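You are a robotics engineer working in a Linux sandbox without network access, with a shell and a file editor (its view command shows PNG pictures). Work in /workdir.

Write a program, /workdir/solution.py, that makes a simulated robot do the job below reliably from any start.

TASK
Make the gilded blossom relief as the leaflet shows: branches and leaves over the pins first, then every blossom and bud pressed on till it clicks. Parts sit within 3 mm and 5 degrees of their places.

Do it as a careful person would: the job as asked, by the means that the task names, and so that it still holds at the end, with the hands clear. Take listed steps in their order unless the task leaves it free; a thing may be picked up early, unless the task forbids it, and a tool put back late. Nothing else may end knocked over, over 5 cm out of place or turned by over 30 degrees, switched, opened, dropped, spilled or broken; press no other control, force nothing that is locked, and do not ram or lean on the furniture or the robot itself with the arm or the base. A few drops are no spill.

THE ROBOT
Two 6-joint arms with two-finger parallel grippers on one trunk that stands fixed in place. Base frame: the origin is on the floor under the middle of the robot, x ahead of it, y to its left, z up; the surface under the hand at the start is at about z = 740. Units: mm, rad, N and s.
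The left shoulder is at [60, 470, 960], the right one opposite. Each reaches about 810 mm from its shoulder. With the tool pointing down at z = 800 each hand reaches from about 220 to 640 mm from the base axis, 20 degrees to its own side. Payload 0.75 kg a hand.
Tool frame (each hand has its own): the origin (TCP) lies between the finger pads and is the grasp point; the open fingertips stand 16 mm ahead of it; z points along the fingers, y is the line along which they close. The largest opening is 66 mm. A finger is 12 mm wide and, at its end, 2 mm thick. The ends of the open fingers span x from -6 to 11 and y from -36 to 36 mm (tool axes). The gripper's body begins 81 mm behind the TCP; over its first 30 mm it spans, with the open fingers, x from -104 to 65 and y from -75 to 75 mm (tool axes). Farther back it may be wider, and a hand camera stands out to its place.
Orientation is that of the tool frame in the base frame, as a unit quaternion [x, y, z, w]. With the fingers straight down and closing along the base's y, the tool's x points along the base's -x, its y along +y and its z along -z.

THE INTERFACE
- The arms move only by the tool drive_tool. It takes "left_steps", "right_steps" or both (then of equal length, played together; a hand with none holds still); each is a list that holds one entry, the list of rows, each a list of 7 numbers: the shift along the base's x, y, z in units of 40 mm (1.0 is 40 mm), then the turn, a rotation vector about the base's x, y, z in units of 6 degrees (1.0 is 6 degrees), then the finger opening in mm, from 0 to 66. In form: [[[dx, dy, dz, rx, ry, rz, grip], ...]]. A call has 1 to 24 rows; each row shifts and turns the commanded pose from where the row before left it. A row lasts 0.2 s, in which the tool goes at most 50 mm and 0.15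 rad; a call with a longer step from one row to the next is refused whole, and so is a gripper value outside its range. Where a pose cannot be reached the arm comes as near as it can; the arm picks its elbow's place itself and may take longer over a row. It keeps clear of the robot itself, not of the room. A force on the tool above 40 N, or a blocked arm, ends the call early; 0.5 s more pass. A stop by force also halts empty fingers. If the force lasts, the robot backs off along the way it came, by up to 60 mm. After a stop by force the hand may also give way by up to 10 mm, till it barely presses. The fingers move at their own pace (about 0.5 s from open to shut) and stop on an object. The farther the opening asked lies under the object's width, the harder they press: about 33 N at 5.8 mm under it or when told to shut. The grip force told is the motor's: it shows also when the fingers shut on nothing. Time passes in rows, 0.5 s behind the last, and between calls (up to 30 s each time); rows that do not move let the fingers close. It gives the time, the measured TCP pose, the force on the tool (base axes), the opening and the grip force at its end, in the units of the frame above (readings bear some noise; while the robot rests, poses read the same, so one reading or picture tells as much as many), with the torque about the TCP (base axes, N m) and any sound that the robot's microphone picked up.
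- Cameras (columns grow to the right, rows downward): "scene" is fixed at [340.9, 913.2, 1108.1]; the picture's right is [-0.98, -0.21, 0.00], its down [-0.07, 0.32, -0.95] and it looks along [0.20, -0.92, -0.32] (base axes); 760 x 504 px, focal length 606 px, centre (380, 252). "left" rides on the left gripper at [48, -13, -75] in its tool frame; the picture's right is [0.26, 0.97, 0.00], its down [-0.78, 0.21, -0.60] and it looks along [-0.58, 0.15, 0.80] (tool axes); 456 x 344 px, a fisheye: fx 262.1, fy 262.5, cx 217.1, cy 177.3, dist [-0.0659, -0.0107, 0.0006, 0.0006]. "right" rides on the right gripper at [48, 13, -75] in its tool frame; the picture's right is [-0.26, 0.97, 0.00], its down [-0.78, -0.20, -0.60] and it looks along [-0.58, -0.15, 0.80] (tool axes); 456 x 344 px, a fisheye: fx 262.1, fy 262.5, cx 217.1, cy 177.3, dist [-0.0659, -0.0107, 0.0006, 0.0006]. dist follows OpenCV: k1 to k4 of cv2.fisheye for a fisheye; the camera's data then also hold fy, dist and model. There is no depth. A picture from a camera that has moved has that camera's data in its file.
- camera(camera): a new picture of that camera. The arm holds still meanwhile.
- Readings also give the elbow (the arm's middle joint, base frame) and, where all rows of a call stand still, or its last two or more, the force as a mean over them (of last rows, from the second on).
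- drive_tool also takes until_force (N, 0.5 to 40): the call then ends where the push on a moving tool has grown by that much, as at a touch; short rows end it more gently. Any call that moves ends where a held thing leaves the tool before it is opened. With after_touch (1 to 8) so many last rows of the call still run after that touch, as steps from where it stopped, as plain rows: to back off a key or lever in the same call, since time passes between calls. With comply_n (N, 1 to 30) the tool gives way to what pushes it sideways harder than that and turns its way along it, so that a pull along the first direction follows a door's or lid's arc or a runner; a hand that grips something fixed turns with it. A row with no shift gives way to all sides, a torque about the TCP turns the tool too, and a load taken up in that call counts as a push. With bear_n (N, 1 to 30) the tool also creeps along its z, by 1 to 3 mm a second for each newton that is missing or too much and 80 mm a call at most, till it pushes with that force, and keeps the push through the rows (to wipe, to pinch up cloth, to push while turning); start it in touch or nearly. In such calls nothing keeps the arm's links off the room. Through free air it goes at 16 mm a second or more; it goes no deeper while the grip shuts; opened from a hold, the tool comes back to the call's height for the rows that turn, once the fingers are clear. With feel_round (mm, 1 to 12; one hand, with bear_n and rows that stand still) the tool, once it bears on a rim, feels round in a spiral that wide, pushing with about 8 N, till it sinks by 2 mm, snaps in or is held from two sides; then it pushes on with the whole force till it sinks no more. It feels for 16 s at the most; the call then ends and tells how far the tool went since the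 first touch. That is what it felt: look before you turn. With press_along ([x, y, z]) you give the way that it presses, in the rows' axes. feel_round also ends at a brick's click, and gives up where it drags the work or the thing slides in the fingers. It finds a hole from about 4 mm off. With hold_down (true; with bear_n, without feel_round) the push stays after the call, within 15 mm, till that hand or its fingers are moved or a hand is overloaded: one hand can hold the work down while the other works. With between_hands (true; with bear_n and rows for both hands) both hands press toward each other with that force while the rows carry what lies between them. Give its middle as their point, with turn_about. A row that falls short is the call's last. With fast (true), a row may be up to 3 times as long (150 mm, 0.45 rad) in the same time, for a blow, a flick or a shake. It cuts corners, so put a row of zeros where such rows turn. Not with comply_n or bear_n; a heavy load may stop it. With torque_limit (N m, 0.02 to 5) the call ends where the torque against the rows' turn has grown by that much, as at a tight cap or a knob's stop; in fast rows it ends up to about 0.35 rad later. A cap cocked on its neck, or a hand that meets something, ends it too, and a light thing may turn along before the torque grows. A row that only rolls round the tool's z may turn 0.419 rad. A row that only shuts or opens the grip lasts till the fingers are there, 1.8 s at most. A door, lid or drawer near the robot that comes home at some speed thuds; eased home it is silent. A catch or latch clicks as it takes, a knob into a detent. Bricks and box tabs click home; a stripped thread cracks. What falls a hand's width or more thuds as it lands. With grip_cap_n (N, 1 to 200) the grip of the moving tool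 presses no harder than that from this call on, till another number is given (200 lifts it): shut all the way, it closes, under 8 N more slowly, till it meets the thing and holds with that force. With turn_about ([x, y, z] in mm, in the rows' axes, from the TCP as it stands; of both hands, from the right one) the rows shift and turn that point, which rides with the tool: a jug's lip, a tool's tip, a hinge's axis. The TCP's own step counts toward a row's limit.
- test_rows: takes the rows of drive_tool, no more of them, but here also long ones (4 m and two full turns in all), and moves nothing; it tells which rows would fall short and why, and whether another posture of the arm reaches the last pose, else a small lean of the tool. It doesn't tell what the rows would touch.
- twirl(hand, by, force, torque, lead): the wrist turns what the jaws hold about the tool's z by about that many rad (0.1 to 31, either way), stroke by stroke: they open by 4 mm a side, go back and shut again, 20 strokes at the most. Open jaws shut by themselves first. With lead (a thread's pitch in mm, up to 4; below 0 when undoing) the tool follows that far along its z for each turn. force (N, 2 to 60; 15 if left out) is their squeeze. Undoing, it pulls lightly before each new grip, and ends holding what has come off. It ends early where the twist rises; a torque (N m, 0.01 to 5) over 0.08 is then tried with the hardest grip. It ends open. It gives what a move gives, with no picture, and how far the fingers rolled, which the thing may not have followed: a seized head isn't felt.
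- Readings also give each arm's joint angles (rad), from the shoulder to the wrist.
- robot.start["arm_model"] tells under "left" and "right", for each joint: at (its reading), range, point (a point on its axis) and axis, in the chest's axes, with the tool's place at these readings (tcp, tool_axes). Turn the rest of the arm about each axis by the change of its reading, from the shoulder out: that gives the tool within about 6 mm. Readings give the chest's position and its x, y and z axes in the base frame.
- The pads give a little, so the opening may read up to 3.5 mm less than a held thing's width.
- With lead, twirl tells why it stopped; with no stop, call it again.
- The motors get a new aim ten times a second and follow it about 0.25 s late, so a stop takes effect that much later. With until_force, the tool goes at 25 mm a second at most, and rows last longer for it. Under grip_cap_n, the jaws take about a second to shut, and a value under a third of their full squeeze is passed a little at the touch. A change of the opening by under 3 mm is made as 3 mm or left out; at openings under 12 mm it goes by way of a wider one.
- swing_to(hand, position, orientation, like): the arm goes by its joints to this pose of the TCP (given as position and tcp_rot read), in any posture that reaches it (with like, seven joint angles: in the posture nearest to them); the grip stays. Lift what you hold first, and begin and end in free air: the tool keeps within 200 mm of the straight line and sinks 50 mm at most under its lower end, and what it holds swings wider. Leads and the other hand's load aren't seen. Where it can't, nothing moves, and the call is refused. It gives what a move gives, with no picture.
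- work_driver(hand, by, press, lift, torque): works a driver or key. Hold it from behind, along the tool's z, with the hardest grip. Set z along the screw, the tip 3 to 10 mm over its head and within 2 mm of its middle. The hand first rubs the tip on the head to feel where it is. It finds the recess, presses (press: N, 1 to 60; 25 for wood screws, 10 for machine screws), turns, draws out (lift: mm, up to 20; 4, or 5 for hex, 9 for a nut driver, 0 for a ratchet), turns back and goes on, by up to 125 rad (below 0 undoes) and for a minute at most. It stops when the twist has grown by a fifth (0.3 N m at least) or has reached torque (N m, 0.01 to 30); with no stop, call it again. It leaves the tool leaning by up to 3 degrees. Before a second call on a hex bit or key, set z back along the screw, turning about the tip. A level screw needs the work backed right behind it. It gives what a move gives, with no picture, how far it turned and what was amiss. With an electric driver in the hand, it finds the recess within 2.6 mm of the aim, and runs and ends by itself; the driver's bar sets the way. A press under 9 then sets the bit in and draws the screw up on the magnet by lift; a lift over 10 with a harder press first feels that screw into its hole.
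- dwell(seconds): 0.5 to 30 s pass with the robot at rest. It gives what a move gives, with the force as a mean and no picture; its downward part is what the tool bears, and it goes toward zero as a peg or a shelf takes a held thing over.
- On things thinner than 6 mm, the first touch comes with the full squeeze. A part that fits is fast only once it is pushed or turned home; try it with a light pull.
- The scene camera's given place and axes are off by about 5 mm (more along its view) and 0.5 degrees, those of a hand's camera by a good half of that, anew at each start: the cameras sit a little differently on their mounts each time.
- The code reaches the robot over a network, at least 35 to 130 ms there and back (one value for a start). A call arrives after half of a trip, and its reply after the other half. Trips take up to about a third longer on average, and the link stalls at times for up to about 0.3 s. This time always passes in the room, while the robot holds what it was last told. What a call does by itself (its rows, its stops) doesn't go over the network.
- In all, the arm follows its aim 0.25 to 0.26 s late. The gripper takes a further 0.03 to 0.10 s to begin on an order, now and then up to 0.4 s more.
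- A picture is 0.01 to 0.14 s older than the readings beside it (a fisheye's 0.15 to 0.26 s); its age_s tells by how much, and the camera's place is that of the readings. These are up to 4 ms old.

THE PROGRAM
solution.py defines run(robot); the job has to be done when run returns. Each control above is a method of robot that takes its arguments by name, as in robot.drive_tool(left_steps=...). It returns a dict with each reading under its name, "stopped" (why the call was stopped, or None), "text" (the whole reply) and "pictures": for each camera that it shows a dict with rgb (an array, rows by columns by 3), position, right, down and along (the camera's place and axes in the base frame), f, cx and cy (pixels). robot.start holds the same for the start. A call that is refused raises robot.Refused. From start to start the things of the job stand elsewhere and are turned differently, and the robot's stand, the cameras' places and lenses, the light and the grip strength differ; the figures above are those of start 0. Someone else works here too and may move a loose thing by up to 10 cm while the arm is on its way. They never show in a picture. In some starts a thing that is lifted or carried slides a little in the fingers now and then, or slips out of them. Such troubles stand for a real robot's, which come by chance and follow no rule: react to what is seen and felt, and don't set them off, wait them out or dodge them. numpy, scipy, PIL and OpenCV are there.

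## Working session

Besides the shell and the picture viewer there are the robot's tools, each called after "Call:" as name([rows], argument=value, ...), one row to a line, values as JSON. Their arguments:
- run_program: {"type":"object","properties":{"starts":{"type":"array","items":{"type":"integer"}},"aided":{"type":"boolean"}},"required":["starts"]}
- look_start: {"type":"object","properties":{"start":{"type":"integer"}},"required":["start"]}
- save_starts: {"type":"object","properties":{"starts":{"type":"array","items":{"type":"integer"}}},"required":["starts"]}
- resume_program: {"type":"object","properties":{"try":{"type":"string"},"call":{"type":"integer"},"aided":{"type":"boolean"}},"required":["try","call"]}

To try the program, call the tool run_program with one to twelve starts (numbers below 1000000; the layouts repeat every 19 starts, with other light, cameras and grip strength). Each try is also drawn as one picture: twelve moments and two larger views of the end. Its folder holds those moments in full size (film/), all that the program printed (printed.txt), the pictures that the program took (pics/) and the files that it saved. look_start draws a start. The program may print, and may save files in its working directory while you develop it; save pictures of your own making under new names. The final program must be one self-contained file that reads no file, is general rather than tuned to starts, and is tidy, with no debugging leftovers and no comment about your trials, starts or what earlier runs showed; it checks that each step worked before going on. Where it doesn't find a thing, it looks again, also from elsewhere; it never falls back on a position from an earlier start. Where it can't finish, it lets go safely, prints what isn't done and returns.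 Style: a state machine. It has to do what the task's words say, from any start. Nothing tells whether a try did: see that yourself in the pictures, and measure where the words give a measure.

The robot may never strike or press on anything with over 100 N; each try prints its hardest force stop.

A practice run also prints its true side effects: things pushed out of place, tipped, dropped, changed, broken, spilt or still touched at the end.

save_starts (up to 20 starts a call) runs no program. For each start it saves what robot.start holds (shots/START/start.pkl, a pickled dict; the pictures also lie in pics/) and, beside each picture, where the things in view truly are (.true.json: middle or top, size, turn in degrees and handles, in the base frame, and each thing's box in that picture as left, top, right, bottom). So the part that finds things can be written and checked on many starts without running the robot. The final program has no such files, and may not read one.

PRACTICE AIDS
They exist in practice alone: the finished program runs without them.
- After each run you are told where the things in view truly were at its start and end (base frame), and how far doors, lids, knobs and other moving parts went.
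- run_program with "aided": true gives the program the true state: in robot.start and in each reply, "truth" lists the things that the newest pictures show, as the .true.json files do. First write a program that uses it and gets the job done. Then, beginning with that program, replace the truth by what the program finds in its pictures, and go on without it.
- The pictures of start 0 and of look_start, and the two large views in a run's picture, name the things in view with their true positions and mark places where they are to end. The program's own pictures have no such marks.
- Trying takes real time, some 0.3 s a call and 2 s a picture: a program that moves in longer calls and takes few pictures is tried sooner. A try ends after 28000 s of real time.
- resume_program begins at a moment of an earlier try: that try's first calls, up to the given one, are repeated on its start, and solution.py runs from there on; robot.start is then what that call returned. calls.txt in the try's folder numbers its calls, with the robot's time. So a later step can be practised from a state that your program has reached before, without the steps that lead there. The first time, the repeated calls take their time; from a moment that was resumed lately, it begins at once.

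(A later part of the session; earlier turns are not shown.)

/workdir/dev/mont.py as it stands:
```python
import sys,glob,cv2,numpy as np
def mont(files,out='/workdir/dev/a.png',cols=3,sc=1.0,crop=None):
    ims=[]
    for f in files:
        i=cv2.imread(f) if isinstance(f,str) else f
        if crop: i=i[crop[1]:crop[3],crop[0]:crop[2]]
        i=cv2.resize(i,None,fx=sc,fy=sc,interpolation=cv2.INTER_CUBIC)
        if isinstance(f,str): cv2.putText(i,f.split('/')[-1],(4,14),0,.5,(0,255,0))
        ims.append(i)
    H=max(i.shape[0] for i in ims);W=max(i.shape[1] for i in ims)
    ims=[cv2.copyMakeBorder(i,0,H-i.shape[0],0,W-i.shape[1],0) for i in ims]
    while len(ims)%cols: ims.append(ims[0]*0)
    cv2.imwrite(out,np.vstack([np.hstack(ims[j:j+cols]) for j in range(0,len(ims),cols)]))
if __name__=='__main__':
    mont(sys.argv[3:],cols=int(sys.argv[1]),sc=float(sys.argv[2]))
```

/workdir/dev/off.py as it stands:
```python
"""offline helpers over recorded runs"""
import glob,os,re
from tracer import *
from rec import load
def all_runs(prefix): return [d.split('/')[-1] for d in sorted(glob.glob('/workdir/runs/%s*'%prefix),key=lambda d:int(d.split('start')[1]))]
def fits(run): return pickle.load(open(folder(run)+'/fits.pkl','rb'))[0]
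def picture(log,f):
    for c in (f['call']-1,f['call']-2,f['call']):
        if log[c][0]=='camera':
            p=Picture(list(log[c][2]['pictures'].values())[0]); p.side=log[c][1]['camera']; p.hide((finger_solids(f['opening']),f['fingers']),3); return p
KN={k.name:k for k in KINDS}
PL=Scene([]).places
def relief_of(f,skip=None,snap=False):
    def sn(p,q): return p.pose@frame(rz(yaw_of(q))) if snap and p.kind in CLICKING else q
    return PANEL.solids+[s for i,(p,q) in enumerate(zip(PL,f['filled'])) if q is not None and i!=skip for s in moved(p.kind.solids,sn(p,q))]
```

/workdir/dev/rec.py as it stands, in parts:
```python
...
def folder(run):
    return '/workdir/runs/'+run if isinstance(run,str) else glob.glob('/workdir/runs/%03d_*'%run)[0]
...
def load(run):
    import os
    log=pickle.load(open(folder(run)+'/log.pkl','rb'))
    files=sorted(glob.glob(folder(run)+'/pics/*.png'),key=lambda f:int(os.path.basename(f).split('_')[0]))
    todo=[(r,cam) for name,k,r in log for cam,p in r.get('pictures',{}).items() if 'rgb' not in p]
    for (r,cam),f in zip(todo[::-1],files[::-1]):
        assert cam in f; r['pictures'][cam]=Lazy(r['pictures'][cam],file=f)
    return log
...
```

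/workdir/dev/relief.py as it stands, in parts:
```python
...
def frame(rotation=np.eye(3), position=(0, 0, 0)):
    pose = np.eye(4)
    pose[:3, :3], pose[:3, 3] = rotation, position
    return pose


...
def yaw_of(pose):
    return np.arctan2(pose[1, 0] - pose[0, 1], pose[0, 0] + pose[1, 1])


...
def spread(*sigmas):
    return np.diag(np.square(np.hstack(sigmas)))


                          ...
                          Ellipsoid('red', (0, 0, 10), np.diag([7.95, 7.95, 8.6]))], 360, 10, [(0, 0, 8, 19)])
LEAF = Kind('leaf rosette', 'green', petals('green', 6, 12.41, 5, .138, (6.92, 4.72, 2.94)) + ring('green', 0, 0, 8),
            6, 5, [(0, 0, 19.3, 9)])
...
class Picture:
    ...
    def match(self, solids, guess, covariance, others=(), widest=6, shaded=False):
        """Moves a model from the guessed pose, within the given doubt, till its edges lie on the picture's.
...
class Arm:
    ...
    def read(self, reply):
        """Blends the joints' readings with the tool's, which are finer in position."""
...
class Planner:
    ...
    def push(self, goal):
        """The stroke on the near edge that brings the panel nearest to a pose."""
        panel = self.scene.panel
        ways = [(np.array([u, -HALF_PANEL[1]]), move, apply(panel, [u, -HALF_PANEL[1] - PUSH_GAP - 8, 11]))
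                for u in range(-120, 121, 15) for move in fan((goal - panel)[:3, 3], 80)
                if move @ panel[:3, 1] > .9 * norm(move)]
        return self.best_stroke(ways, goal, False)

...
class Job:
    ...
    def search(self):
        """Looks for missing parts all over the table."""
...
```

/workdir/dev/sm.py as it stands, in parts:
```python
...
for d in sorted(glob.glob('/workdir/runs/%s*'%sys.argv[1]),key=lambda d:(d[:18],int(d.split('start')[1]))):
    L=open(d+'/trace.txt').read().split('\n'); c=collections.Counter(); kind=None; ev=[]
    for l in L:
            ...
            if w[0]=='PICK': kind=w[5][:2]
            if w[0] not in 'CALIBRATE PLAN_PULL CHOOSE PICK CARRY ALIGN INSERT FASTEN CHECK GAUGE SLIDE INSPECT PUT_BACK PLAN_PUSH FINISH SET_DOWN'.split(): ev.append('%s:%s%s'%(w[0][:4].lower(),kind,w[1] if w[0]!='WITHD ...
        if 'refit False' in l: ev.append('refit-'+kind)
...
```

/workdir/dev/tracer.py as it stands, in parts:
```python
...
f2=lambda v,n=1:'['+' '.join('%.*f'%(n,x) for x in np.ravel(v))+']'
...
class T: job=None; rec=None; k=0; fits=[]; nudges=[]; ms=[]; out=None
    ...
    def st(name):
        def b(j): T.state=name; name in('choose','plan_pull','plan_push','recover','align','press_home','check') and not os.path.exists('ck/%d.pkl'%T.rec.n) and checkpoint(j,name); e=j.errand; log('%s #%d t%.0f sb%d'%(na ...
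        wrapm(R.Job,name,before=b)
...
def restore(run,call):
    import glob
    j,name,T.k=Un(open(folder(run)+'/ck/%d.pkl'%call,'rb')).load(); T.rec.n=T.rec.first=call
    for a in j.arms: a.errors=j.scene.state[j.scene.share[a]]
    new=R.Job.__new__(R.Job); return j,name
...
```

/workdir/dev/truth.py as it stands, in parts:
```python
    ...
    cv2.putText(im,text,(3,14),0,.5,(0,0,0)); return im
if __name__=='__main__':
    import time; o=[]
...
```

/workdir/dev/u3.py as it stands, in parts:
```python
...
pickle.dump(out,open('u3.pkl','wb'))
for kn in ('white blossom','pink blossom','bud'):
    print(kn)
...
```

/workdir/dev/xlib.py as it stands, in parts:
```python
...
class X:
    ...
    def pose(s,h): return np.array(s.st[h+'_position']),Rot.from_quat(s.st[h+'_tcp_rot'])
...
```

```bash
cd /workdir/dev; cat > u4.py <<'E'
from off import *
import sys
def attempts(run):
    out=[];kind=None;g=False;st=None;trail=''
    for l in open(folder(run)+'/trace.txt'):
        w=l.split()
        if l[0].isupper():
            if w[0]=='PICK': kind=' '.join(w[5:7]); kind='bud' if w[5]=='bud' else kind; g=False; tilt=int(w[w.index('tilt')+1]); place=l.split(' at ')[-1].strip(); n=0
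            if w[0]=='INSERT': n+=1; st=dict(run=run,kind=kind,gauged=g,n=n,tilt=tilt,place=place,call=w[1],pts=[],ok=None); out.append(st)
            if w[0]=='FASTEN': st['ok']=True
            if w[0]=='WITHDRAW' and st['ok'] is None: st['ok']=False
            cur=w[0]
        elif 'gauged' in l: g=True
        elif l.startswith('    [') and cur in('WITHDRAW','FASTEN') and not st['pts']:
            st['pts']=[(float(a),float(b),float(c),float(f) if f else None) for p,a,b,c,f in re.findall(r'(P\d+|end)?\[(\S+) (\S+) (\S+)\](?:F(-?\d+))?',re.sub(r'\]\[[^\]]*\]',']',l)) if not p]
    return out
if __name__=='__main__':
  A=[a for r in all_runs(sys.argv[1]) for a in attempts(r)]
  for kn in ('white blossom','pink blossom','bud','leaf rosette'):
    for g in (False,True):
        S=[a for a in A if a['kind']==kn and a['gauged']==g]; ok=[a for a in S if a['ok']]
        if not S: continue
        P=np.array([next(p[:3] for p in a['pts'] if p[2]<33.6) for a in ok if any(p[2]<33.6 for p in a['pts'])])
        C=np.array([next(p[:3] for p in a['pts'] if p[2]<36.8) for a in S if not a['ok'] and any(p[2]<36.8 for p in a['pts'])]).reshape(-1,3)
        print(kn,'gauged' if g else '',len(ok),'of',len(S),'in at',f2(np.median(P,0)),f2(P.std(0)),'failed touch at',f2(np.median(C,0)),f2(C.std(0)))
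  for a in A:
    if a['kind']=='pink blossom' and a['run'][-1] in '056': print(a['run'][4:],a['place'],'t%d'%a['tilt'],'g' if a['gauged'] else '-',a['ok'],' '.join('%.1f,%.1f,%.1f'%p[:3] for p in a['pts'] if p[2]<37.2))
E
python3 u4.py 023
```

```text
white blossom  43 of 51 in at [-0.7 -0.2 32.5] [0.4 0.4 0.9] failed touch at [-0.7 0.1 36.1] [1.4 0.5 0.7]
white blossom gauged 7 of 17 in at [-1.4 -0.2 32.0] [0.7 0.7 0.8] failed touch at [-1.2 0.1 36.3] [0.5 0.6 0.2]
pink blossom  32 of 52 in at [-0.9 -0.2 32.4] [0.9 0.5 0.8] failed touch at [-0.6 0.1 36.5] [0.8 0.3 0.3]
pink blossom gauged 19 of 61 in at [-1.5 -0.2 32.6] [1.5 1.3 0.9] failed touch at [-0.9 0.1 36.2] [1.1 0.7 0.5]
bud gauged 29 of 38 in at [-0.7 -0.1 32.5] [0.7 0.4 0.8] failed touch at [0.4 0.0 36.3] [0.9 0.2 0.2]
leaf rosette  30 of 30 in at [-1.2 0.0 32.0] [0.6 0.4 0.8] failed touch at [nan nan nan] [nan nan nan]
start0 (90, -50) t0 - True -0.6,0.3,35.9 -1.1,-0.9,33.8 -1.6,-1.0,31.4
start0 (30, 85) t10 - False -0.9,-0.0,36.5 -0.7,0.0,36.5 0.6,0.2,36.4 2.4,0.1,36.6
start0 (30, 85) t10 g False -3.2,0.5,36.8 -3.7,0.3,36.7 -1.1,-0.2,36.2 -0.6,-0.2,36.1 -0.5,-0.2,36.1 1.6,-0.0,36.1 3.1,0.2,36.2
start0 (30, 85) t10 g False -0.8,1.2,36.8 -0.1,1.4,36.8 -0.3,1.3,36.9 1.7,1.0,36.9 3.0,0.9,37.0
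start0 (30, 85) t10 g False -1.5,-0.4,36.4 0.2,-0.5,36.6 2.4,-0.7,36.3
start0 (30, 85) t10 g False -1.7,0.2,36.8 -0.4,0.2,36.9 0.6,-0.1,36.9 2.2,0.0,36.9 3.8,-0.2,37.0
start0 (30, 85) t10 g False 
start0 (30, 85) t18 - True -1.4,-0.9,33.8 -0.9,-0.5,31.8
start0 (20, 8) t0 - False 0.3,-0.3,37.1
start0 (20, 8) t0 g True -1.3,-0.5,36.6 -1.6,-0.7,34.8 -1.5,-0.9,31.9
start0 (-88, -5) t18 - True -1.2,-0.2,35.4 -1.2,0.8,31.8
start0 (-125, 36) t25 - True -2.8,0.4,36.4 -1.1,0.0,35.5 -1.0,-0.0,33.5 -1.0,-0.2,31.3
start5 (30, 85) t10 - True -1.9,0.1,35.6 -1.3,-0.3,32.9 -0.8,-0.1,32.0
start5 (90, -50) t0 - False -0.4,-0.1,37.0 -0.0,-0.3,35.7 0.4,-0.1,35.6 0.5,-0.1,35.6 2.8,0.2,35.6
start5 (90, -50) t0 g True -2.7,-0.8,37.0 -1.4,-0.7,36.1 -1.0,-1.3,33.1 -1.0,-1.2,30.8
start5 (20, 8) t0 - False -0.6,0.5,36.7 1.4,0.5,36.3 1.8,0.4,36.3 4.5,0.3,36.3
start5 (20, 8) t0 g False -2.1,0.1,36.5 -1.4,0.1,36.4 0.8,-0.0,36.4 3.7,-0.0,36.3
start5 (20, 8) t0 g False -1.4,1.0,36.3 -0.1,1.0,36.3 1.0,0.9,36.4 2.8,0.9,36.6
start5 (20, 8) t0 g False 0.2,-0.9,36.2 0.3,-0.9,36.2 0.5,-0.8,36.2 2.3,-0.6,36.3
start5 (20, 8) t0 g False -2.0,0.4,36.8 -1.7,-0.1,35.7 1.3,-0.4,35.7 2.4,-0.4,35.8
start5 (20, 8) t0 g False -0.1,0.0,36.4 -0.0,-0.2,36.4 0.2,-0.0,36.4 2.1,-0.0,36.4 4.2,-0.1,36.4
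start5 (20, 8) t0 - True -0.7,-0.0,35.3 0.1,-0.1,33.5 -0.6,-0.1,32.1
start5 (-88, -5) t18 - True -0.7,0.1,36.3 -1.6,0.4,31.7
start5 (-125, 36) t25 - True -2.5,-0.4,36.1 -1.6,-0.1,34.9 -0.8,-0.1,33.1 0.2,-0.1,29.7
start6 (90, -50) t0 - True -0.6,0.2,36.5 -0.8,-0.1,35.2 -0.4,-0.4,33.0 0.2,-0.4,30.4
start6 (20, 8) t0 - False -0.5,-0.1,36.6 -0.5,-0.1,36.3 -0.4,-0.1,36.2 -0.4,-0.0,36.3 -0.3,-0.1,36.1 4.2,-0.1,36.1
start6 (20, 8) t0 g False -0.9,-0.1,36.0 -0.8,-0.0,36.1 -0.6,-0.0,36.0 0.6,0.2,35.9 2.5,-0.1,36.1
start6 (20, 8) t0 g False -0.8,1.0,35.6 -0.6,1.0,35.5 -0.7,1.1,35.6 0.7,1.3,35.7 2.8,0.9,35.7
start6 (20, 8) t0 g True -1.5,-0.9,36.4 -1.8,-1.1,33.5 -2.2,-1.1,31.8
start6 (30, 85) t10 - False -1.0,-0.2,36.6 -0.4,-0.2,35.8 -0.2,-0.2,35.8 0.4,-0.5,35.6 1.4,-0.6,35.1 2.7,-0.8,34.4
start6 (30, 85) t10 g False -0.8,0.1,36.0 1.6,0.3,35.8 1.9,0.2,35.7 4.4,-0.6,33.9
start6 (30, 85) t10 g False -1.2,0.5,36.1 1.4,0.7,35.9 1.5,0.8,35.9 4.5,0.5,36.0
start6 (30, 85) t10 g False -0.6,-0.5,35.7 0.5,-0.6,35.7 0.6,-0.5,35.6 1.9,-0.5,35.9 3.6,-0.9,35.8
start6 (30, 85) t10 g False 0.1,-0.0,36.8 -0.1,-0.3,35.7 0.4,-0.2,35.8 3.0,-0.0,35.9
start6 (30, 85) t10 g False -0.8,-0.8,36.2 -0.3,-0.8,35.8 2.9,-0.9,35.7 2.7,-0.9,35.7
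start6 (30, 85) t10 - False -1.3,0.4,36.2 -0.9,0.4,36.0 -0.2,0.1,35.9 0.9,0.0,35.3 1.7,-0.1,35.2 2.1,-0.2,34.9 3.6,-0.5,33.9
start6 (30, 85) t10 g True -1.8,0.3,35.6 -2.3,-0.5,32.5 -1.3,-0.4,30.8
start6 (-88, -5) t18 - True -1.1,0.3,36.9 -1.0,0.5,34.3 -0.6,0.1,32.4 -0.7,0.4,30.1
start6 (-125, 36) t25 - False -1.1,0.6,36.5 -0.6,0.6,34.7 0.9,0.6,35.1 1.0,0.6,35.0 1.5,0.3,34.6 2.8,0.9,34.3
start6 (-125, 36) t25 g True -2.1,0.7,35.6 -1.5,0.3,33.9 -1.5,0.4,33.0 -0.7,0.3,30.8
start10 (90, -50) t0 - False 2.6,-0.2,37.1
start10 (90, -50) t0 g False -0.7,-0.7,36.0 -0.7,-0.7,36.1 1.8,-0.5,36.1 3.1,-0.3,36.1
start10 (90, -50) t0 g False -1.2,0.9,36.5 -1.1,0.9,36.5 -1.1,1.0,36.6 0.2,0.8,36.5 1.9,0.9,36.7 3.4,0.9,36.3
start10 (90, -50) t0 g True -1.9,-1.0,35.9 -1.6,-1.4,34.9 -1.3,-1.2,32.3 -0.9,-1.3,30.8
start10 (30, 85) t10 - True -0.9,0.2,35.6 -0.3,-0.5,33.9 -0.9,-0.5,31.7
start10 (20, 8) t10 - False -1.3,0.3,36.7 0.0,0.3,36.3 0.3,0.3,36.4 1.4,0.5,36.2 3.2,0.3,36.3
start10 (20, 8) t10 g False -0.9,-0.4,36.4 -0.9,-0.3,36.4 0.8,0.2,36.4 3.1,-0.1,36.4
start10 (20, 8) t10 g False -1.6,0.8,36.7 -0.6,1.0,36.4 1.6,0.9,36.2 3.3,0.7,36.3
start10 (20, 8) t10 g True -1.0,-1.1,36.1 -1.3,-1.9,33.7 -1.5,-2.0,31.4
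start10 (-88, -5) t25 - True -0.8,0.3,35.6 -0.3,0.7,33.8 0.2,0.1,33.3 -0.5,-0.0,31.6
start10 (-125, 36) t25 - True -1.9,-0.3,36.0 -1.1,-0.3,32.5 -0.4,-0.2,31.0
numpy/_core/fromnumeric.py:3860: RuntimeWarning: Mean of empty slice.
  return _methods._mean(a, axis=axis, dtype=dtype,
numpy/_core/_methods.py:136: RuntimeWarning: invalid value encountered in divide
  ret = um.true_divide(
numpy/_core/_methods.py:222: RuntimeWarning: Degrees of freedom <= 0 for slice
  ret = _var(a, axis=axis, dtype=dtype, out=out, ddof=ddof,
numpy/_core/_methods.py:180: RuntimeWarning: invalid value encountered in divide
  arrmean = um.true_divide(arrmean, div, out=arrmean,
numpy/_core/_methods.py:211: RuntimeWarning: invalid value encountered in divide
  ret = um.true_divide(
```

```bash
cd /workdir/dev; grep -nE "pink blossom at \(20, 8\)|check" ../runs/023_start10/trace.txt | cut -c1-150 | sed -n 1,24p; awk '/PICK.*pink blossom at \(20, 8\)/{f=1} f&&/held/{print;n++} n>2{exit}' ../runs/023_start10/trace.txt
```

```text
83:  v39 check thick branch at (-75, -52) True 0.97 348 [0.8 0.6 0.4 -0.4 -0.2 0.1]
105:  v47 check long branch at (48, 29) True 0.94 435 [-0.3 0.0 0.5 -0.0 1.9 -1.2]
120:  v53 check forked branch at (-82, 25) True 0.99 497 [-0.2 0.3 -0.0 -0.3 0.2 -0.4]
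139:  v60 check bent branch at (58, -52) True 0.95 364 [0.2 -0.3 0.4 0.8 1.1 -0.4]
181:  v78 check leaf rosette at (-40, -87) True 0.92 225 [-0.3 -0.6 -0.3 -0.0 0.4 -0.1]
207:  v88 check leaf rosette at (-20, 60) True 0.95 215 [-0.1 -0.1 0.3 -0.8 -0.1 -0.5]
233:  v98 check leaf rosette at (85, 0) True 0.93 205 [-0.6 -0.4 -0.3 0.5 1.9 -1.0]
236:  v99 check leaf rosette at (85, 0) False 0.00 0 [0.0 0.0 -0.0 0.0 0.0 0.0]
237:  v99 check leaf rosette at (-40, -87) False 0.46 45 [0.2 -0.4 -0.3 0.1 0.3 -0.1]
239:  v100 check leaf rosette at (-40, -87) False 0.00 0 [0.0 0.0 0.0 0.0 0.0 0.0]
256:  v107 check white blossom at (25, -55) True 0.98 180 [-1.0 -0.2 -0.6 0.7 0.8 0.3]
276:  v113 check white blossom at (75, 50) True 0.98 180 [-1.2 0.1 0.0 0.4 1.0 -0.4]
306:  v122 check white blossom at (-45, -35) True 0.97 174 [-0.6 -0.0 0.9 -0.4 0.4 -1.0]
323:  v128 check white blossom at (-105, -70) True 0.98 173 [-0.8 0.3 0.3 -0.3 0.1 -1.4]
340:  v134 check white blossom at (-75, 55) True 0.96 171 [-0.1 -0.1 0.4 0.2 0.2 -0.7]
375:  v143 check pink blossom at (90, -50) True 0.96 150 [-1.6 0.9 0.6 0.7 1.1 -0.1]
392:  v149 check pink blossom at (30, 85) True 0.96 151 [-0.3 -0.2 -0.8 0.5 0.7 -0.7]
394:PICK #979 t1039 sb0 right pink blossom [458 -266 738] tilt 10 -> pink blossom at (20, 8)
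427:  v158 check pink blossom at (20, 8) True 0.94 152 [-0.8 -0.3 0.9 1.3 1.0 -0.0]
447:  v165 check pink blossom at (-88, -5) True 0.93 143 [0.4 -0.2 -0.1 0.2 -0.0 -0.8]
464:  v171 check pink blossom at (-125, 36) True 0.91 145 [-0.3 1.0 0.1 0.0 -0.3 -0.6]
484:  v177 check bud at (-20, 60) True 0.89 83 [0.9 0.6 -0.0 0.4 0.8 -0.2]
504:  v183 check bud at (85, 0) True 0.94 84 [0.8 0.5 0.0 0.5 1.4 -0.6]
524:  v189 check bud at (-40, -87) True 0.93 81 [0.8 0.2 0.0 0.5 0.8 -0.1]
  v152 held 0.86 132 w27.6 [-0.7 -0.6 -1.0 0.0 -0.2 0.7]
  v153 held 0.87 136 w27.6 [0.8 0.0 0.5 -0.0 0.2 0.1]
  v154 held 0.86 133 w27.6 [-0.0 0.2 0.5 -0.1 0.0 0.0]
```

```bash
cd /workdir/dev; python3 - <<'E'
s=open('off.py').read()
s=s.replace("def sn(p,q): return p.pose@frame(rz(yaw_of(q))) if snap and p.kind in CLICKING else q","def sn(p,q): return p.pose@frame(rz(0 if p.kind in BRANCHES else yaw_of(q))) if snap else q")
open('off.py','w').write(s)
E
cat > u5.py <<'E'
from off import *
def seated(run):
    """fasten views of parts that then clicked: true height at the view"""
    txt=open(folder(run)+'/trace.txt').read(); F={f['k']:f for f in fits(run) if f['what']=='held'}; out=[]
    for m in re.finditer(r'^FASTEN[^\n]*\n  v(\d+) held[^\n]*\n((?: [^\n]*\n)*)',txt,re.M):
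        e=re.search(r'end\[(\S+) (\S+) (\S+)\]',m[2]); f=F[int(m[1])]
        if KN[f['kind']] in CLICKING and '!' in m[2]:
            p=re.findall(r'P(\d+)\[(\S+) (\S+) (\S+)\]',m[2]); out.append((f,float(e[3]) if e else None,[tuple(map(float,q)) for q in p]))
    return out
if __name__=='__main__':
  out=[]
  for run in all_runs('023'):
    L=load(run)
    for f,end,p in seated(run):
        kind=KN[f['kind']]; pic=picture(L,f); row=[]
        for solids,oth in ((relief_of(f),[]),(relief_of(f,snap=True),[]),(PANEL.solids,[(relief_of(f,snap=True)[27:],f['panel'])])):
            m=pic.match(solids,f['panel'],spread([.004]*3,[1.5]*3),[(kind.solids,f['pose'])]+oth)
            e=inv(m.pose)@f['pose']; d=e[:3,3]-f['seat'][:3,3]; eye=inv(m.pose)[:3,3]; ray=e[:3,3]+[0,0,11]-eye; a=np.arctan2(ray[1],ray[0])
            d=rz(-a)@d; row+=[*d,m.score]
        out.append((run,kind.name,row,np.hypot(*ray[:2])/-ray[2],p[0][3],p[-1][3],p[-1][0]))
  pickle.dump(out,open('u5.pkl','wb'))
  for kn in ('white blossom','pink blossom','bud'):
    A=np.array([o[2]+list(o[3:]) for o in out if o[1]==kn]); print(kn,len(A)); print(np.median(A,0)); print(A.std(0))
    for c in (0,4,8):
        zerr=A[:,c+2]-A[:,2]+A[:,14]-29; r=A[:,c]+A[:,12]*zerr; print('  zerr %.2f %.2f  resid %.2f %.2f'%(zerr.mean(),zerr.std(),r.mean(),r.std()))
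E
python3 u5.py; grep -m3 -A3 "^FASTEN" ../runs/023_start10/trace.txt | tail -4 | cut -c1-300;  grep -A4 "^FASTEN" ../runs/023_start10/trace.txt | grep '!' | sed 's/.*F[-0-9]* P7/P7/' | cut -c1-250 | head -6
```

```text
white blossom 50
[-0.58 -0.06  1.96  0.81 -0.4   0.05  2.25  0.82 -0.45  0.17  2.04  0.88  0.82 29.2  28.8   7.  ]
[0.55 0.37 0.79 0.08 0.6  0.24 0.85 0.06 0.56 0.29 0.79 0.05 0.37 0.72 0.62 2.66]
  zerr -0.17 0.62  resid -0.81 0.62
  zerr 0.17 0.60  resid -0.30 0.56
  zerr -0.07 0.58  resid -0.45 0.44
pink blossom 45
[-1.26 -0.08  2.26  0.81 -0.88  0.07  2.59  0.83 -0.85  0.07  2.57  0.91  0.82 29.9  29.4  12.  ]
[0.65 0.47 0.93 0.06 0.62 0.28 1.02 0.04 0.59 0.25 0.99 0.06 0.33 0.77 0.65 3.08]
  zerr 0.32 0.65  resid -0.99 0.65
  zerr 0.83 0.59  resid -0.24 0.42
  zerr 0.73 0.58  resid -0.29 0.40
bud 25
[-0.61 -0.49  2.18  0.77 -0.35 -0.06  2.65  0.81 -0.31 -0.    2.47  0.77  0.64 29.7  29.5   7.  ]
[0.47 0.37 0.67 0.08 0.32 0.25 0.81 0.06 0.66 0.72 0.84 0.15 0.41 0.61 0.46 2.14]
  zerr 0.58 0.46  resid -0.12 0.57
  zerr 0.92 0.79  resid 0.40 0.68
  zerr 0.70 0.77  resid 0.26 0.97
FASTEN #262 t297 sb1
  v46 held 0.85 213 w9.8 [-0.0 1.4 0.9 -0.6 0.2 -0.7]
    [0.2 0.3 44.1] [-2.8 0.6 38.3] [-0.9 0.5 38.4] [-0.5 -0.6 40.9] [-0.3 -0.8 40.9] [-1.7 0.3 37.6]F-0 [-0.3 -0.2 36.6]F2 [-1.1 0.4 34.1]F0 [-0.5 0.6 30.7]F2 [0.5 -0.4 30.1]F2 [-1.7 0.4 27.3]F-1 [-0.2 -0.1 25.8]F1 [-0.0 0.2 24.0]F1 [-0.1 0.1 21.2]F2 [-0.3 -0.1 20.6]F3 end[-0.3 1.1 20.7]
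CHECK #267 t302 sb1
P7[-0.6 -1.1 29.9][-1 -1 10] P12[-0.1 -1.3 29.1][1 2 16]!
P7[0.6 -1.3 28.5][5 4 12]!
P7[-0.4 -0.9 29.1][-2 1 9]!
P7[-0.7 -0.8 28.9][-3 -1 9]!
P7[-1.1 0.3 29.2][3 4 4]!
P7[-0.9 -1.6 30.4][2 4 5]!
```

```bash
cd /workdir/dev; cat > u6.py <<'E'
from u5 import *
out=[]
for run in all_runs('023'):
    L=load(run); F=[f for f in fits(run) if f['what']=='held']; txt=open(folder(run)+'/trace.txt').read()
    picks=[int(x) for x in re.findall(r'^PICK #(\d+)',txt,re.M)]; wd=[int(x) for x in re.findall(r'^(?:WITHDRAW|GAUGE) #(\d+)',txt,re.M)]
    for f,end,p in seated(run):
        kind=KN[f['kind']]; c0=max(c for c in picks if c<f['call'])
        G=[g for g in F if c0<g['call']<=f['call']]
        if any(c0<c<f['call'] for c in wd) and kind is not BUD: continue
        pic=picture(L,f); m=pic.match(relief_of(f,snap=True),f['panel'],spread([.004]*3,[1.5]*3),[(kind.solids,f['pose'])])
        z=lambda P:(inv(m.pose)@P)[2,3]
        ztrue=29+(inv(m.pose)@f['pose'])[2,3]-z(f['pose'])+((inv(pic.match(relief_of(f),f['panel'],spread([.004]*3,[1.5]*3),[(kind.solids,f['pose'])]).pose)@f['pose'])[2,3]-p[-1][3])
        row=[z(G[0]['before'])-ztrue,z(f['pose'])-ztrue]
        for g in (G[0],G[-2] if len(G)>1 else G[0],f):
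            pg=picture(L,g); h=pg.match(kind.solids,g['pose'],spread(.03,.03,1e-3 if kind is BUD else .03,3,3,4),[(relief_of(g,snap=True),g['panel'])],4,True); row.append(z(h.pose)-ztrue)
        e=inv(m.pose)@f['pose']; d=e[:3,3]-f['seat'][:3,3]; eye=inv(m.pose)[:3,3]; ray=e[:3,3]+[0,0,11]-eye; a=np.arctan2(ray[1],ray[0]); d=rz(-a)@d; sl=np.hypot(*ray[:2])/-ray[2]
        out.append((run,kind.name,row+[ztrue-29],[d[0]-sl*(r-row[1]) for r in row]))
for kn in ('white blossom','pink blossom','bud'):
    A=np.array([o[2] for o in out if o[1]==kn]); B=np.array([o[3] for o in out if o[1]==kn]); print(kn,len(A),'anchor, used, pic0, pic1, picF, true'); print(A.mean(0),A.std(0)); print(' along',B.mean(0),B.std(0))
    print('  by run',*[f2(np.mean([o[3][:4] for o in out if o[1]==kn and o[0]==r],0)) for r in all_runs('023') if any(o[1]==kn and o[0]==r for o in out)])
E
python3 u6.py
```

```text
white blossom 43 anchor, used, pic0, pic1, picF, true
[-0.37  0.05  0.36  0.21  0.05  2.17] [0.79 0.48 0.57 0.6  0.53 0.72]
 along [-0.05 -0.38 -0.58 -0.5  -0.38] [0.66 0.54 0.56 0.47 0.55]
  by run [-0.3 -0.3 -0.8 -0.5] [0.0 -0.5 -0.4 -0.6] [-0.3 -0.3 -0.6 -0.4] [0.0 -0.6 -1.0 -0.6] [0.0 -0.3 -0.1 -0.3] [-0.2 -0.4 -0.5 -0.1] [0.5 -0.6 -0.9 -0.8] [-0.6 -0.6 -0.4 -0.8] [-0.0 -0.2 -0.7 -0.4] [0.3 -0.1 -0.3 -0.3]
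pink blossom 31 anchor, used, pic0, pic1, picF, true
[0.47 0.64 0.5  0.45 0.64 1.87] [0.82 0.5  0.6  0.63 0.54 0.82]
 along [-0.78 -0.83 -0.59 -0.52 -0.79] [0.81 0.55 0.64 0.64 0.61]
  by run [-2.0 -1.3 -0.8 -0.6] [0.0 -0.4 -0.3 -0.4] [-1.3 -1.0 -0.7 -0.8] [-0.5 -0.8 -0.5 -0.3] [0.4 0.2 0.4 0.1] [-1.0 -0.9 -0.5 -0.5] [-0.8 -0.8 -0.8 -0.8] [-0.8 -1.2 -0.7 -0.3] [-0.7 -1.1 -1.2 -1.0]
bud 25 anchor, used, pic0, pic1, picF, true
[0.49 0.92 0.3  0.31 0.64 1.65] [1.06 0.79 0.74 0.96 0.67 0.48]
 along [-0.1  -0.39  0.1   0.15 -0.14] [0.99 0.32 0.67 0.8  0.31]
  by run [-1.2 -0.4 0.0 -0.2] [0.8 -0.5 -0.0 0.8] [-1.0 -0.5 0.1 -0.2] [0.6 -0.5 0.6 -0.1] [-0.4 -0.3 -0.2 -0.2] [-0.6 -0.2 -0.5 -0.2] [0.3 -0.6 0.4 0.2] [-0.0 -0.2 0.1 0.1] [0.7 -0.3 0.4 1.1]
```

```bash
cd /workdir; dev/tr 023_start2 | grep -B6 -A3 RECOVER | cut -c1-200; dev/tr 023_start9 | grep -B4 -A6 RECOVER | cut -c1-200;  dev/tr 023_start9 | awk '/PICK.*-> bud at \(85/{f=1} f' | cut -c1-260 | head -50
```

```text
  v49 held 0.94 231 w10.1 [0.4 -0.5 -0.1 0.0 0.1 -0.1]
    [-0.5 -0.1 42.1] [-0.6 -0.1 38.5] [-0.9 -0.1 35.7]F3 [-1.3 0.1 32.3]F2 [-1.7 0.1 29.2]F7 [-1.4 0.0 29.2]F7 [-1.4 0.1 29.2]F7 [-0.5 0.1 22.7]F1 [0.1 0.0 20.2]F4 end[0.2 -0.2 19.8]
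  v50 check forked branch at (-82, 25) True 0.97 469 [-0.2 0.2 0.1 0.2 -0.2 0.1]
PICK #276 t347 sb0 left bent branch [500 304 739] tilt 18 -> bent branch at (58, -52)
    shut 9.9
   #287 drive_tool stopped in row 3 (left hand): the held thing left the tool; the commanded pose is now the measured one []
RECOVER #287 t362 sb0
  v53 panel False 0.67 10 [359.3 -36.3 740.2 -96.2]  
SEARCH #293 t371 sb2
  v55 panel False 0.00 0 [359.0 -37.3 740.3 -96.5]  
    shut 33.1
  v86 held 0.38 69 w33.1* [0.0 0.0 0.0 0.0 0.0 0.0]
SET_DOWN #468 t541 sb1
   #469 drive_tool stopped in row 13 (left hand): the held thing left the tool; the commanded pose is now the measured one []
RECOVER #469 t545 sb1
  v87 panel False 0.00 0 [353.4 -31.8 739.5 -89.8]  
PICK #472 t548 sb2 left leaf rosette [518 288 740] tilt 18 -> leaf rosette at (-20, 60)
    shut 35.5
    shut 35.5
    shut 33.1
  v90 held 0.98 195 w33.1 [-0.1 0.4 -0.8 -0.7 -1.4 0.4]
PICK #1195 t1292 sb0 right bud [403 -266 740] tilt 0 -> bud at (85, 0)
    shut 14.4
  v186 held 0.84 36 w14.4 [1.4 -1.1 0.0 1.7 0.7 -0.6]
  v186 panel True 0.89 1241 [350.1 -35.0 739.7 -89.2] [0.1 0.0 -0.1 -2.3 0.3 0.9] 
  v187 held 0.90 44 w14.4 [-1.3 0.3 0.0 -0.3 -0.1 0.5]
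    gauged -1.9
    [1.8 5.4 42.8] [-0.3 4.9 39.2] [-0.4 4.9 36.8]F2 [-1.3 4.5 34.2]F4 [1.4 4.3 34.3]F7
WITHDRAW #1229 t1325 sb0
    [-0.6 -0.3 42.2] [-1.9 -0.3 38.9] [-0.8 0.5 38.9] [-1.5 0.2 36.2]F3 [-1.3 0.3 36.3]F3 [0.5 0.4 36.4]F5 [2.1 0.3 35.8]F9 [1.7 0.3 35.7]F2 [1.6 0.3 35.8]F7 [4.2 0.1 34.6]F7
  v188 held 0.79 37 w14.4* [-3.5 4.0 -11.5 -2.8 -1.7 3.6]
SET_DOWN #1233 t1328 sb3
  v189 held 0.92 46 w14.4 [-1.0 -0.4 0.0 -0.2 0.0 -0.0]
  v190 refit False 0.41 34 [0.0 0.0 0.0 0.0 0.0 0.0]
PICK #1249 t1343 sb3 right bud [606 -238 740] tilt 25 -> bud at (-20, 60)
    shut 14.4
  v194 held 0.90 44 w14.4 [0.0 0.4 -0.0 0.1 0.8 0.3]
  v194 panel True 0.90 1083 [349.8 -34.9 739.9 -89.2] [0.1 -0.1 -0.3 1.3 2.1 -0.6] 
  v195 held 0.92 44 w14.4 [0.1 -0.4 0.0 0.0 0.0 -0.0]
    gauged -0.8
    [0.9 5.6 40.9] [0.8 5.2 40.8] [-0.0 5.0 38.2]F2 [-0.3 4.8 35.2]F6 [0.9 5.0 35.4]F5
WITHDRAW #1286 t1379 sb3
    [-0.0 0.9 43.5] [-1.8 -2.2 41.6] [-1.1 -0.1 42.3] [-1.0 -0.2 39.2] [-0.6 -0.4 37.3]F1 [1.1 -0.1 36.2]F4 [1.6 -0.2 36.2]F8 [1.6 -0.1 36.2]F4 [3.9 -0.0 36.0]F5
  v196 held 0.92 44 w14.4 [-0.2 -0.5 -0.0 0.3 -0.0 -0.1]
  v197 held 0.92 48 w14.4 [-0.3 -0.7 0.0 0.2 -0.0 -0.0]
    [0.4 0.2 41.4] [-1.9 0.1 38.9] [-0.5 -0.0 37.9]F1 [-0.5 -0.4 36.4]F2 [-1.8 -0.2 33.8]F3 [-2.4 0.0 32.2]F2 [-2.1 0.1 30.5]F1 P7[-2.6 -0.6 29.3][3 6 6]!
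    end[-2.7 -0.5 29.2]
  v198 check bud at (-20, 60) True 0.89 78 [0.5 1.6 0.0 0.3 0.4 -0.5]
PICK #1308 t1399 sb0 right bud [446 -243 740] tilt 0 -> bud at (85, 0)
    shut 14.4
  v201 held 0.64 36 w14.4* [1.2 3.2 -0.0 -4.8 -2.1 3.0]
  v202 held 0.58 29 w14.4* [-9.6 -0.6 -11.4 1.2 -0.4 4.0]
SET_DOWN #1327 t1417 sb2
  v203 held 0.75 39 w14.4* [-3.7 -8.0 11.3 2.5 1.1 -2.3]
PICK #1341 t1431 sb2 right bud [461 -247 740] tilt 0 -> bud at (85, 0)
    shut 14.4
  v207 held 0.62 32 w14.4* [3.9 9.6 0.0 -0.8 0.3 -0.4]
SET_DOWN #1355 t1444 sb4
  v208 held 0.77 43 w14.4 [1.1 1.5 0.0 -1.1 -0.3 1.9]
PICK #1367 t1456 sb4 right bud [462 -250 740] tilt 18 -> bud at (85, 0)
  v210 refit False 0.59 47 [0.0 0.0 0.0 0.0 0.0 0.0]
PICK #1373 t1462 sb5 right bud [461 -250 740] tilt 10 -> bud at (85, 0)
  v213 refit False 0.45 43 [0.0 0.0 0.0 0.0 0.0 0.0]
PICK #1385 t1474 sb6 right bud [461 -250 740] tilt 0 -> bud at (85, 0)
  v216 refit False 0.60 56 [0.0 0.0 0.0 0.0 0.0 0.0]
  v217 panel True 0.87 640 [348.1 -35.2 739.9 -89.0] [0.2 0.2 -0.0 -1.6 1.2 1.6] 
PICK #1395 t1483 sb7 right bud [462 -249 740] tilt 10 -> bud at (85, 0)
  v219 refit False 0.48 45 [0.0 0.0 0.0 0.0 0.0 0.0]
PICK #1405 t1493 sb8 right bud [462 -249 740] tilt 0 -> bud at (85, 0)
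    shut 14.6
  v223 held 0.66 33 w14.6* [-0.3 0.8 0.0 -0.8 1.5 0.7]
```

```bash
cd /workdir/dev; python3 - <<'E'
from mont import *
r='../runs/023_start9/v%03d.jpg'; q='../runs/023_start2/v%03d.jpg'
mont([r%86,r%188,r%190,r%210,r%213,q%53],cols=3,sc=.75,crop=(150,60,760,560))
E
```

```text
(no output)
```

View /workdir/dev/a.png

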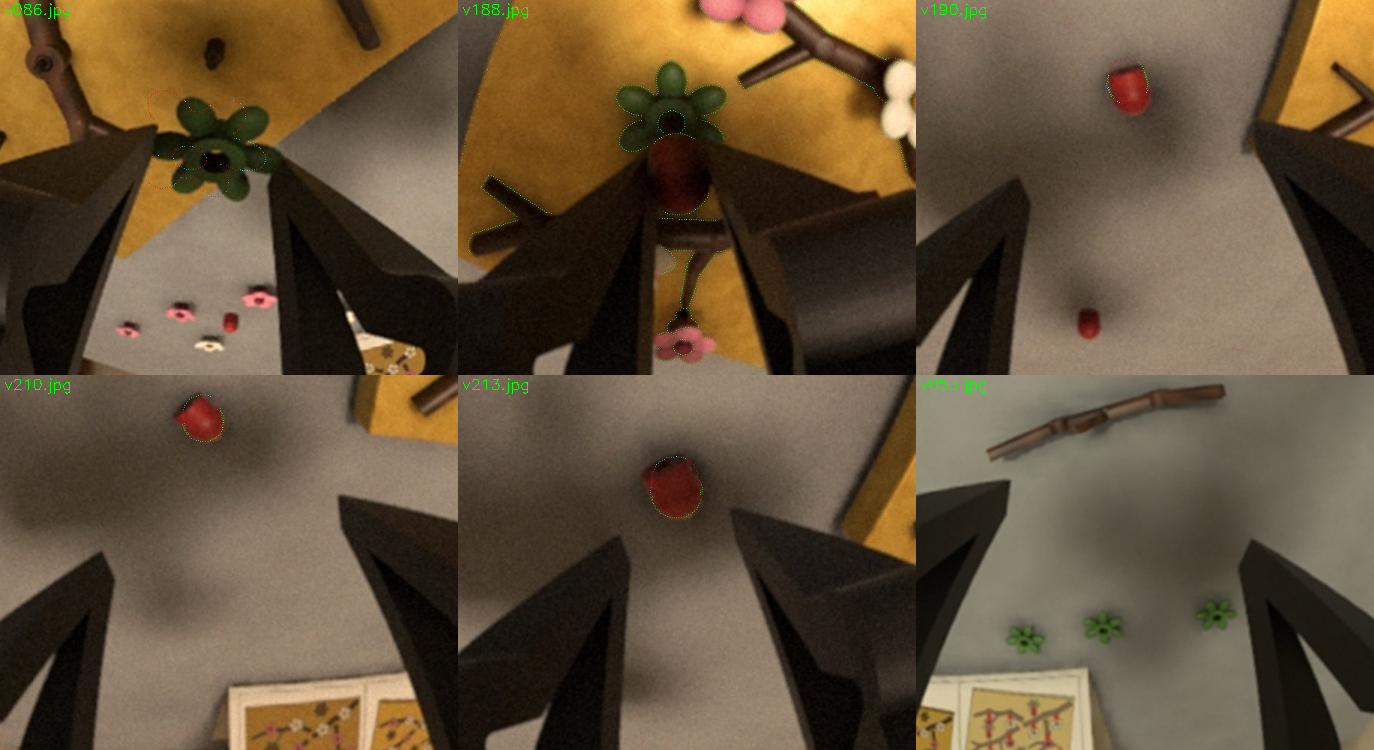

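```bash
cd /workdir/dev; cat > u7.py <<'E'
from off import *
for run in ('023_start4','023_start7'):
    c=int(re.findall(r'^PLAN_PUSH #(\d+)',open(folder(run)+'/trace.txt').read(),re.M)[0]); T.rec=type('A',(),{})(); j,name=restore(run,c)
    st=j.planner.push(j.home); print(run,f2(j.scene.state[24:]*[1,1,1,57.3]),f2(j.home[:3,3]),st and st.move,[(p.kind.name,f2(p.pose[:3,3])) for p in j.scene.parts])
S={}
for run in all_runs('023'):
    n=0
    for l in open(folder(run)+'/trace.txt'):
        w=l.split()
        if l[0].isupper(): st=w[0]; n=0; kind=w[5] if st=='PICK' else kind if 'kind' in dir() else None
        elif 'refit' in l: S.setdefault((kind if kind in('leaf','white','pink','bud') else 'branch',st,n),[]).append(float(w[3])); n+=1
for k in sorted(S): print(k,len(S[k]),np.percentile(S[k],[0,3,10,50]))
E
python3 u7.py; grep -h -A3 "refit False" ../runs/023_start{0,1,10,13}/trace.txt | cut -c1-140 | grep -E "refit F|parts"
```

```text
023_start4 [343.5 -42.0 739.4 -92.0] [411.6 30.3 740.4] None []
023_start7 [351.5 -38.3 739.2 -92.0] [436.0 40.2 740.7] None []
('branch', 'PICK', 0) 50 [0.11 0.26 0.85 0.94]
('branch', 'PICK', 1) 47 [0.71 0.77 0.8  0.85]
('branch', 'SET_DOWN', 0) 3 [0.87 0.87 0.88 0.9 ]
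('bud', 'PICK', 0) 37 [0.59 0.72 0.75 0.95]
('bud', 'PICK', 1) 36 [0.45 0.49 0.61 0.86]
('bud', 'SET_DOWN', 0) 7 [0.41 0.46 0.58 0.76]
('leaf', 'PICK', 0) 53 [0.18 0.19 0.86 0.92]
('leaf', 'PICK', 1) 50 [0.79 0.8  0.83 0.91]
('leaf', 'SET_DOWN', 0) 19 [0.27 0.52 0.74 0.87]
('pink', 'PICK', 0) 75 [0.88 0.89 0.92 0.93]
('pink', 'PICK', 1) 75 [0.74 0.82 0.85 0.92]
('pink', 'SET_DOWN', 0) 22 [0.8  0.83 0.87 0.92]
('white', 'PICK', 0) 77 [0.91 0.93 0.96 0.97]
('white', 'PICK', 1) 77 [0.74 0.79 0.93 0.97]
('white', 'SET_DOWN', 0) 22 [0.91 0.92 0.92 0.97]
  v31 refit False 0.18 66 [0.0 0.0 0.0 0.0 0.0 0.0]
  v32 parts lo le le le missing [] 19
  v39 refit False 0.36 155 [0.0 0.0 0.0 0.0 0.0 0.0]
  v40 parts fo missing [] 18
  v47 refit False 0.11 38 [0.0 0.0 0.0 0.0 0.0 0.0]
  v48 parts be le le le missing [] 17
  v72 refit False 0.20 37 [0.0 0.0 0.0 0.0 0.0 0.0]
  v73 parts le le le missing [] 16
  v66 refit False 0.27 42 [0.0 0.0 0.0 0.0 0.0 0.0]
  v67 parts le missing [] 16
  v71 refit False 0.18 24 [0.0 0.0 0.0 0.0 0.0 0.0]
  v72 parts le le missing [] 15
```

```bash
cd /workdir/dev; for s in 4 7 0; do grep -E "^SLIDE|panel True" ../runs/023_start$s/trace.txt | awk '/SLIDE/{n++} n<2' | tail -7 | cut -c1-150; done
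```

```text
  v11 panel True 0.99 364 [498.5 8.0 740.0 -96.2] [0.0 0.0 -0.2 2.4 -2.0 0.4] [-0.3 0.3 -0.0 -2.0 1.7 0.4]
  v12 panel True 0.98 363 [498.1 7.6 740.1 -96.3] [-0.0 -0.0 -0.0 0.2 -0.9 0.1] [-0.4 0.2 0.1 -1.9 1.7 0.4]
  v13 panel True 0.88 38 [498.8 8.5 740.0 -96.2] [-0.1 -0.1 0.1 -0.4 -0.6 -1.2] [-0.4 0.6 -0.5 -1.9 1.8 0.3]
  v14 panel True 0.97 148 [498.0 8.1 740.5 -96.3] [-0.1 -0.3 -0.1 2.6 -1.7 -1.3] [-0.3 0.6 -0.3 -1.9 1.7 0.5]
  v16 panel True 0.86 311 [497.8 7.9 740.4 -96.4] [0.1 0.2 -0.0 -1.0 0.1 0.7] [-0.3 0.5 -0.2 -1.9 1.7 0.6]
SLIDE #127 t171 sb0 left [ 25. -55.] [-104 -35 0] from [498.3 7.6 740.4 -96.4] expect [394.0 -27.3] -96 tilt 25
  v30 panel True 0.99 273 [412.1 30.4 740.4 -97.6] [0.0 0.1 -1.3 -13.4 -88.3 -0.1] 
  v10 panel True 0.99 393 [496.1 47.1 740.6 -88.9] [-0.0 -0.0 -0.1 0.4 -0.5 0.1] [0.6 0.4 0.1 -1.4 -0.6 0.7]
  v11 panel True 0.99 375 [496.4 47.6 740.7 -88.9] [-0.1 -0.1 0.1 -0.0 0.0 -1.0] [0.5 0.3 0.1 -1.7 -0.8 0.8]
  v12 panel True 0.98 380 [497.1 48.2 740.8 -88.8] [0.0 0.0 0.1 -0.8 0.6 0.7] [0.5 0.4 -0.5 -1.6 -0.4 0.6]
  v14 panel True 0.91 83 [496.7 47.6 740.9 -88.8] [0.1 -0.1 -0.1 1.5 0.4 -0.3] [0.5 0.2 -0.2 -1.6 -0.4 0.7]
  v16 panel True 0.82 287 [496.7 47.5 740.6 -88.8] [0.0 0.0 -0.0 -0.1 0.3 -0.1] [0.5 0.1 -0.2 -1.6 -0.4 0.7]
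SLIDE #126 t175 sb0 left [ 25. -55.] [-96 -54 0] from [496.9 47.6 740.7 -88.7] expect [400.6 -5.4] -87 tilt 18
  v30 panel True 0.99 367 [435.8 40.3 740.7 -86.2] [-0.0 0.0 2.5 5.7 -61.3 -0.1] 
  v13 panel True 0.77 134 [537.1 -75.5 738.7 -91.9] [0.1 -0.1 0.1 1.4 1.5 -1.0] [-0.5 0.4 -0.4 0.7 0.6 4.3]
  v14 panel True 0.86 179 [537.1 -75.8 738.6 -91.9] [0.1 -0.2 0.0 1.6 0.4 -1.1] [-0.5 0.3 -0.4 0.7 0.6 4.3]
  v15 panel True 0.93 68 [536.8 -76.2 738.6 -91.9] [-0.1 -0.3 0.0 2.5 -1.2 -2.4] [-0.6 0.4 -0.4 0.8 0.6 4.3]
  v16 panel True 0.97 296 [536.8 -76.2 738.8 -91.9] [0.0 0.1 0.0 -0.6 -0.1 0.7] [-0.6 0.4 -0.4 0.8 0.6 4.3]
SLIDE #75 t112 sb0 right [-40. -87.] [-107 25 0] from [536.8 -76.2 738.8 -91.9] expect [433.5 -42.5] -86 tilt 18
  v21 panel True 0.99 299 [536.2 -75.9 738.8 -91.8] [-0.1 0.0 0.1 -0.6 -1.0 0.0] 
  v22 panel True 0.98 278 [467.0 -48.5 738.8 -91.6] [-0.0 0.0 0.4 -24.8 -70.0 0.1] 
```

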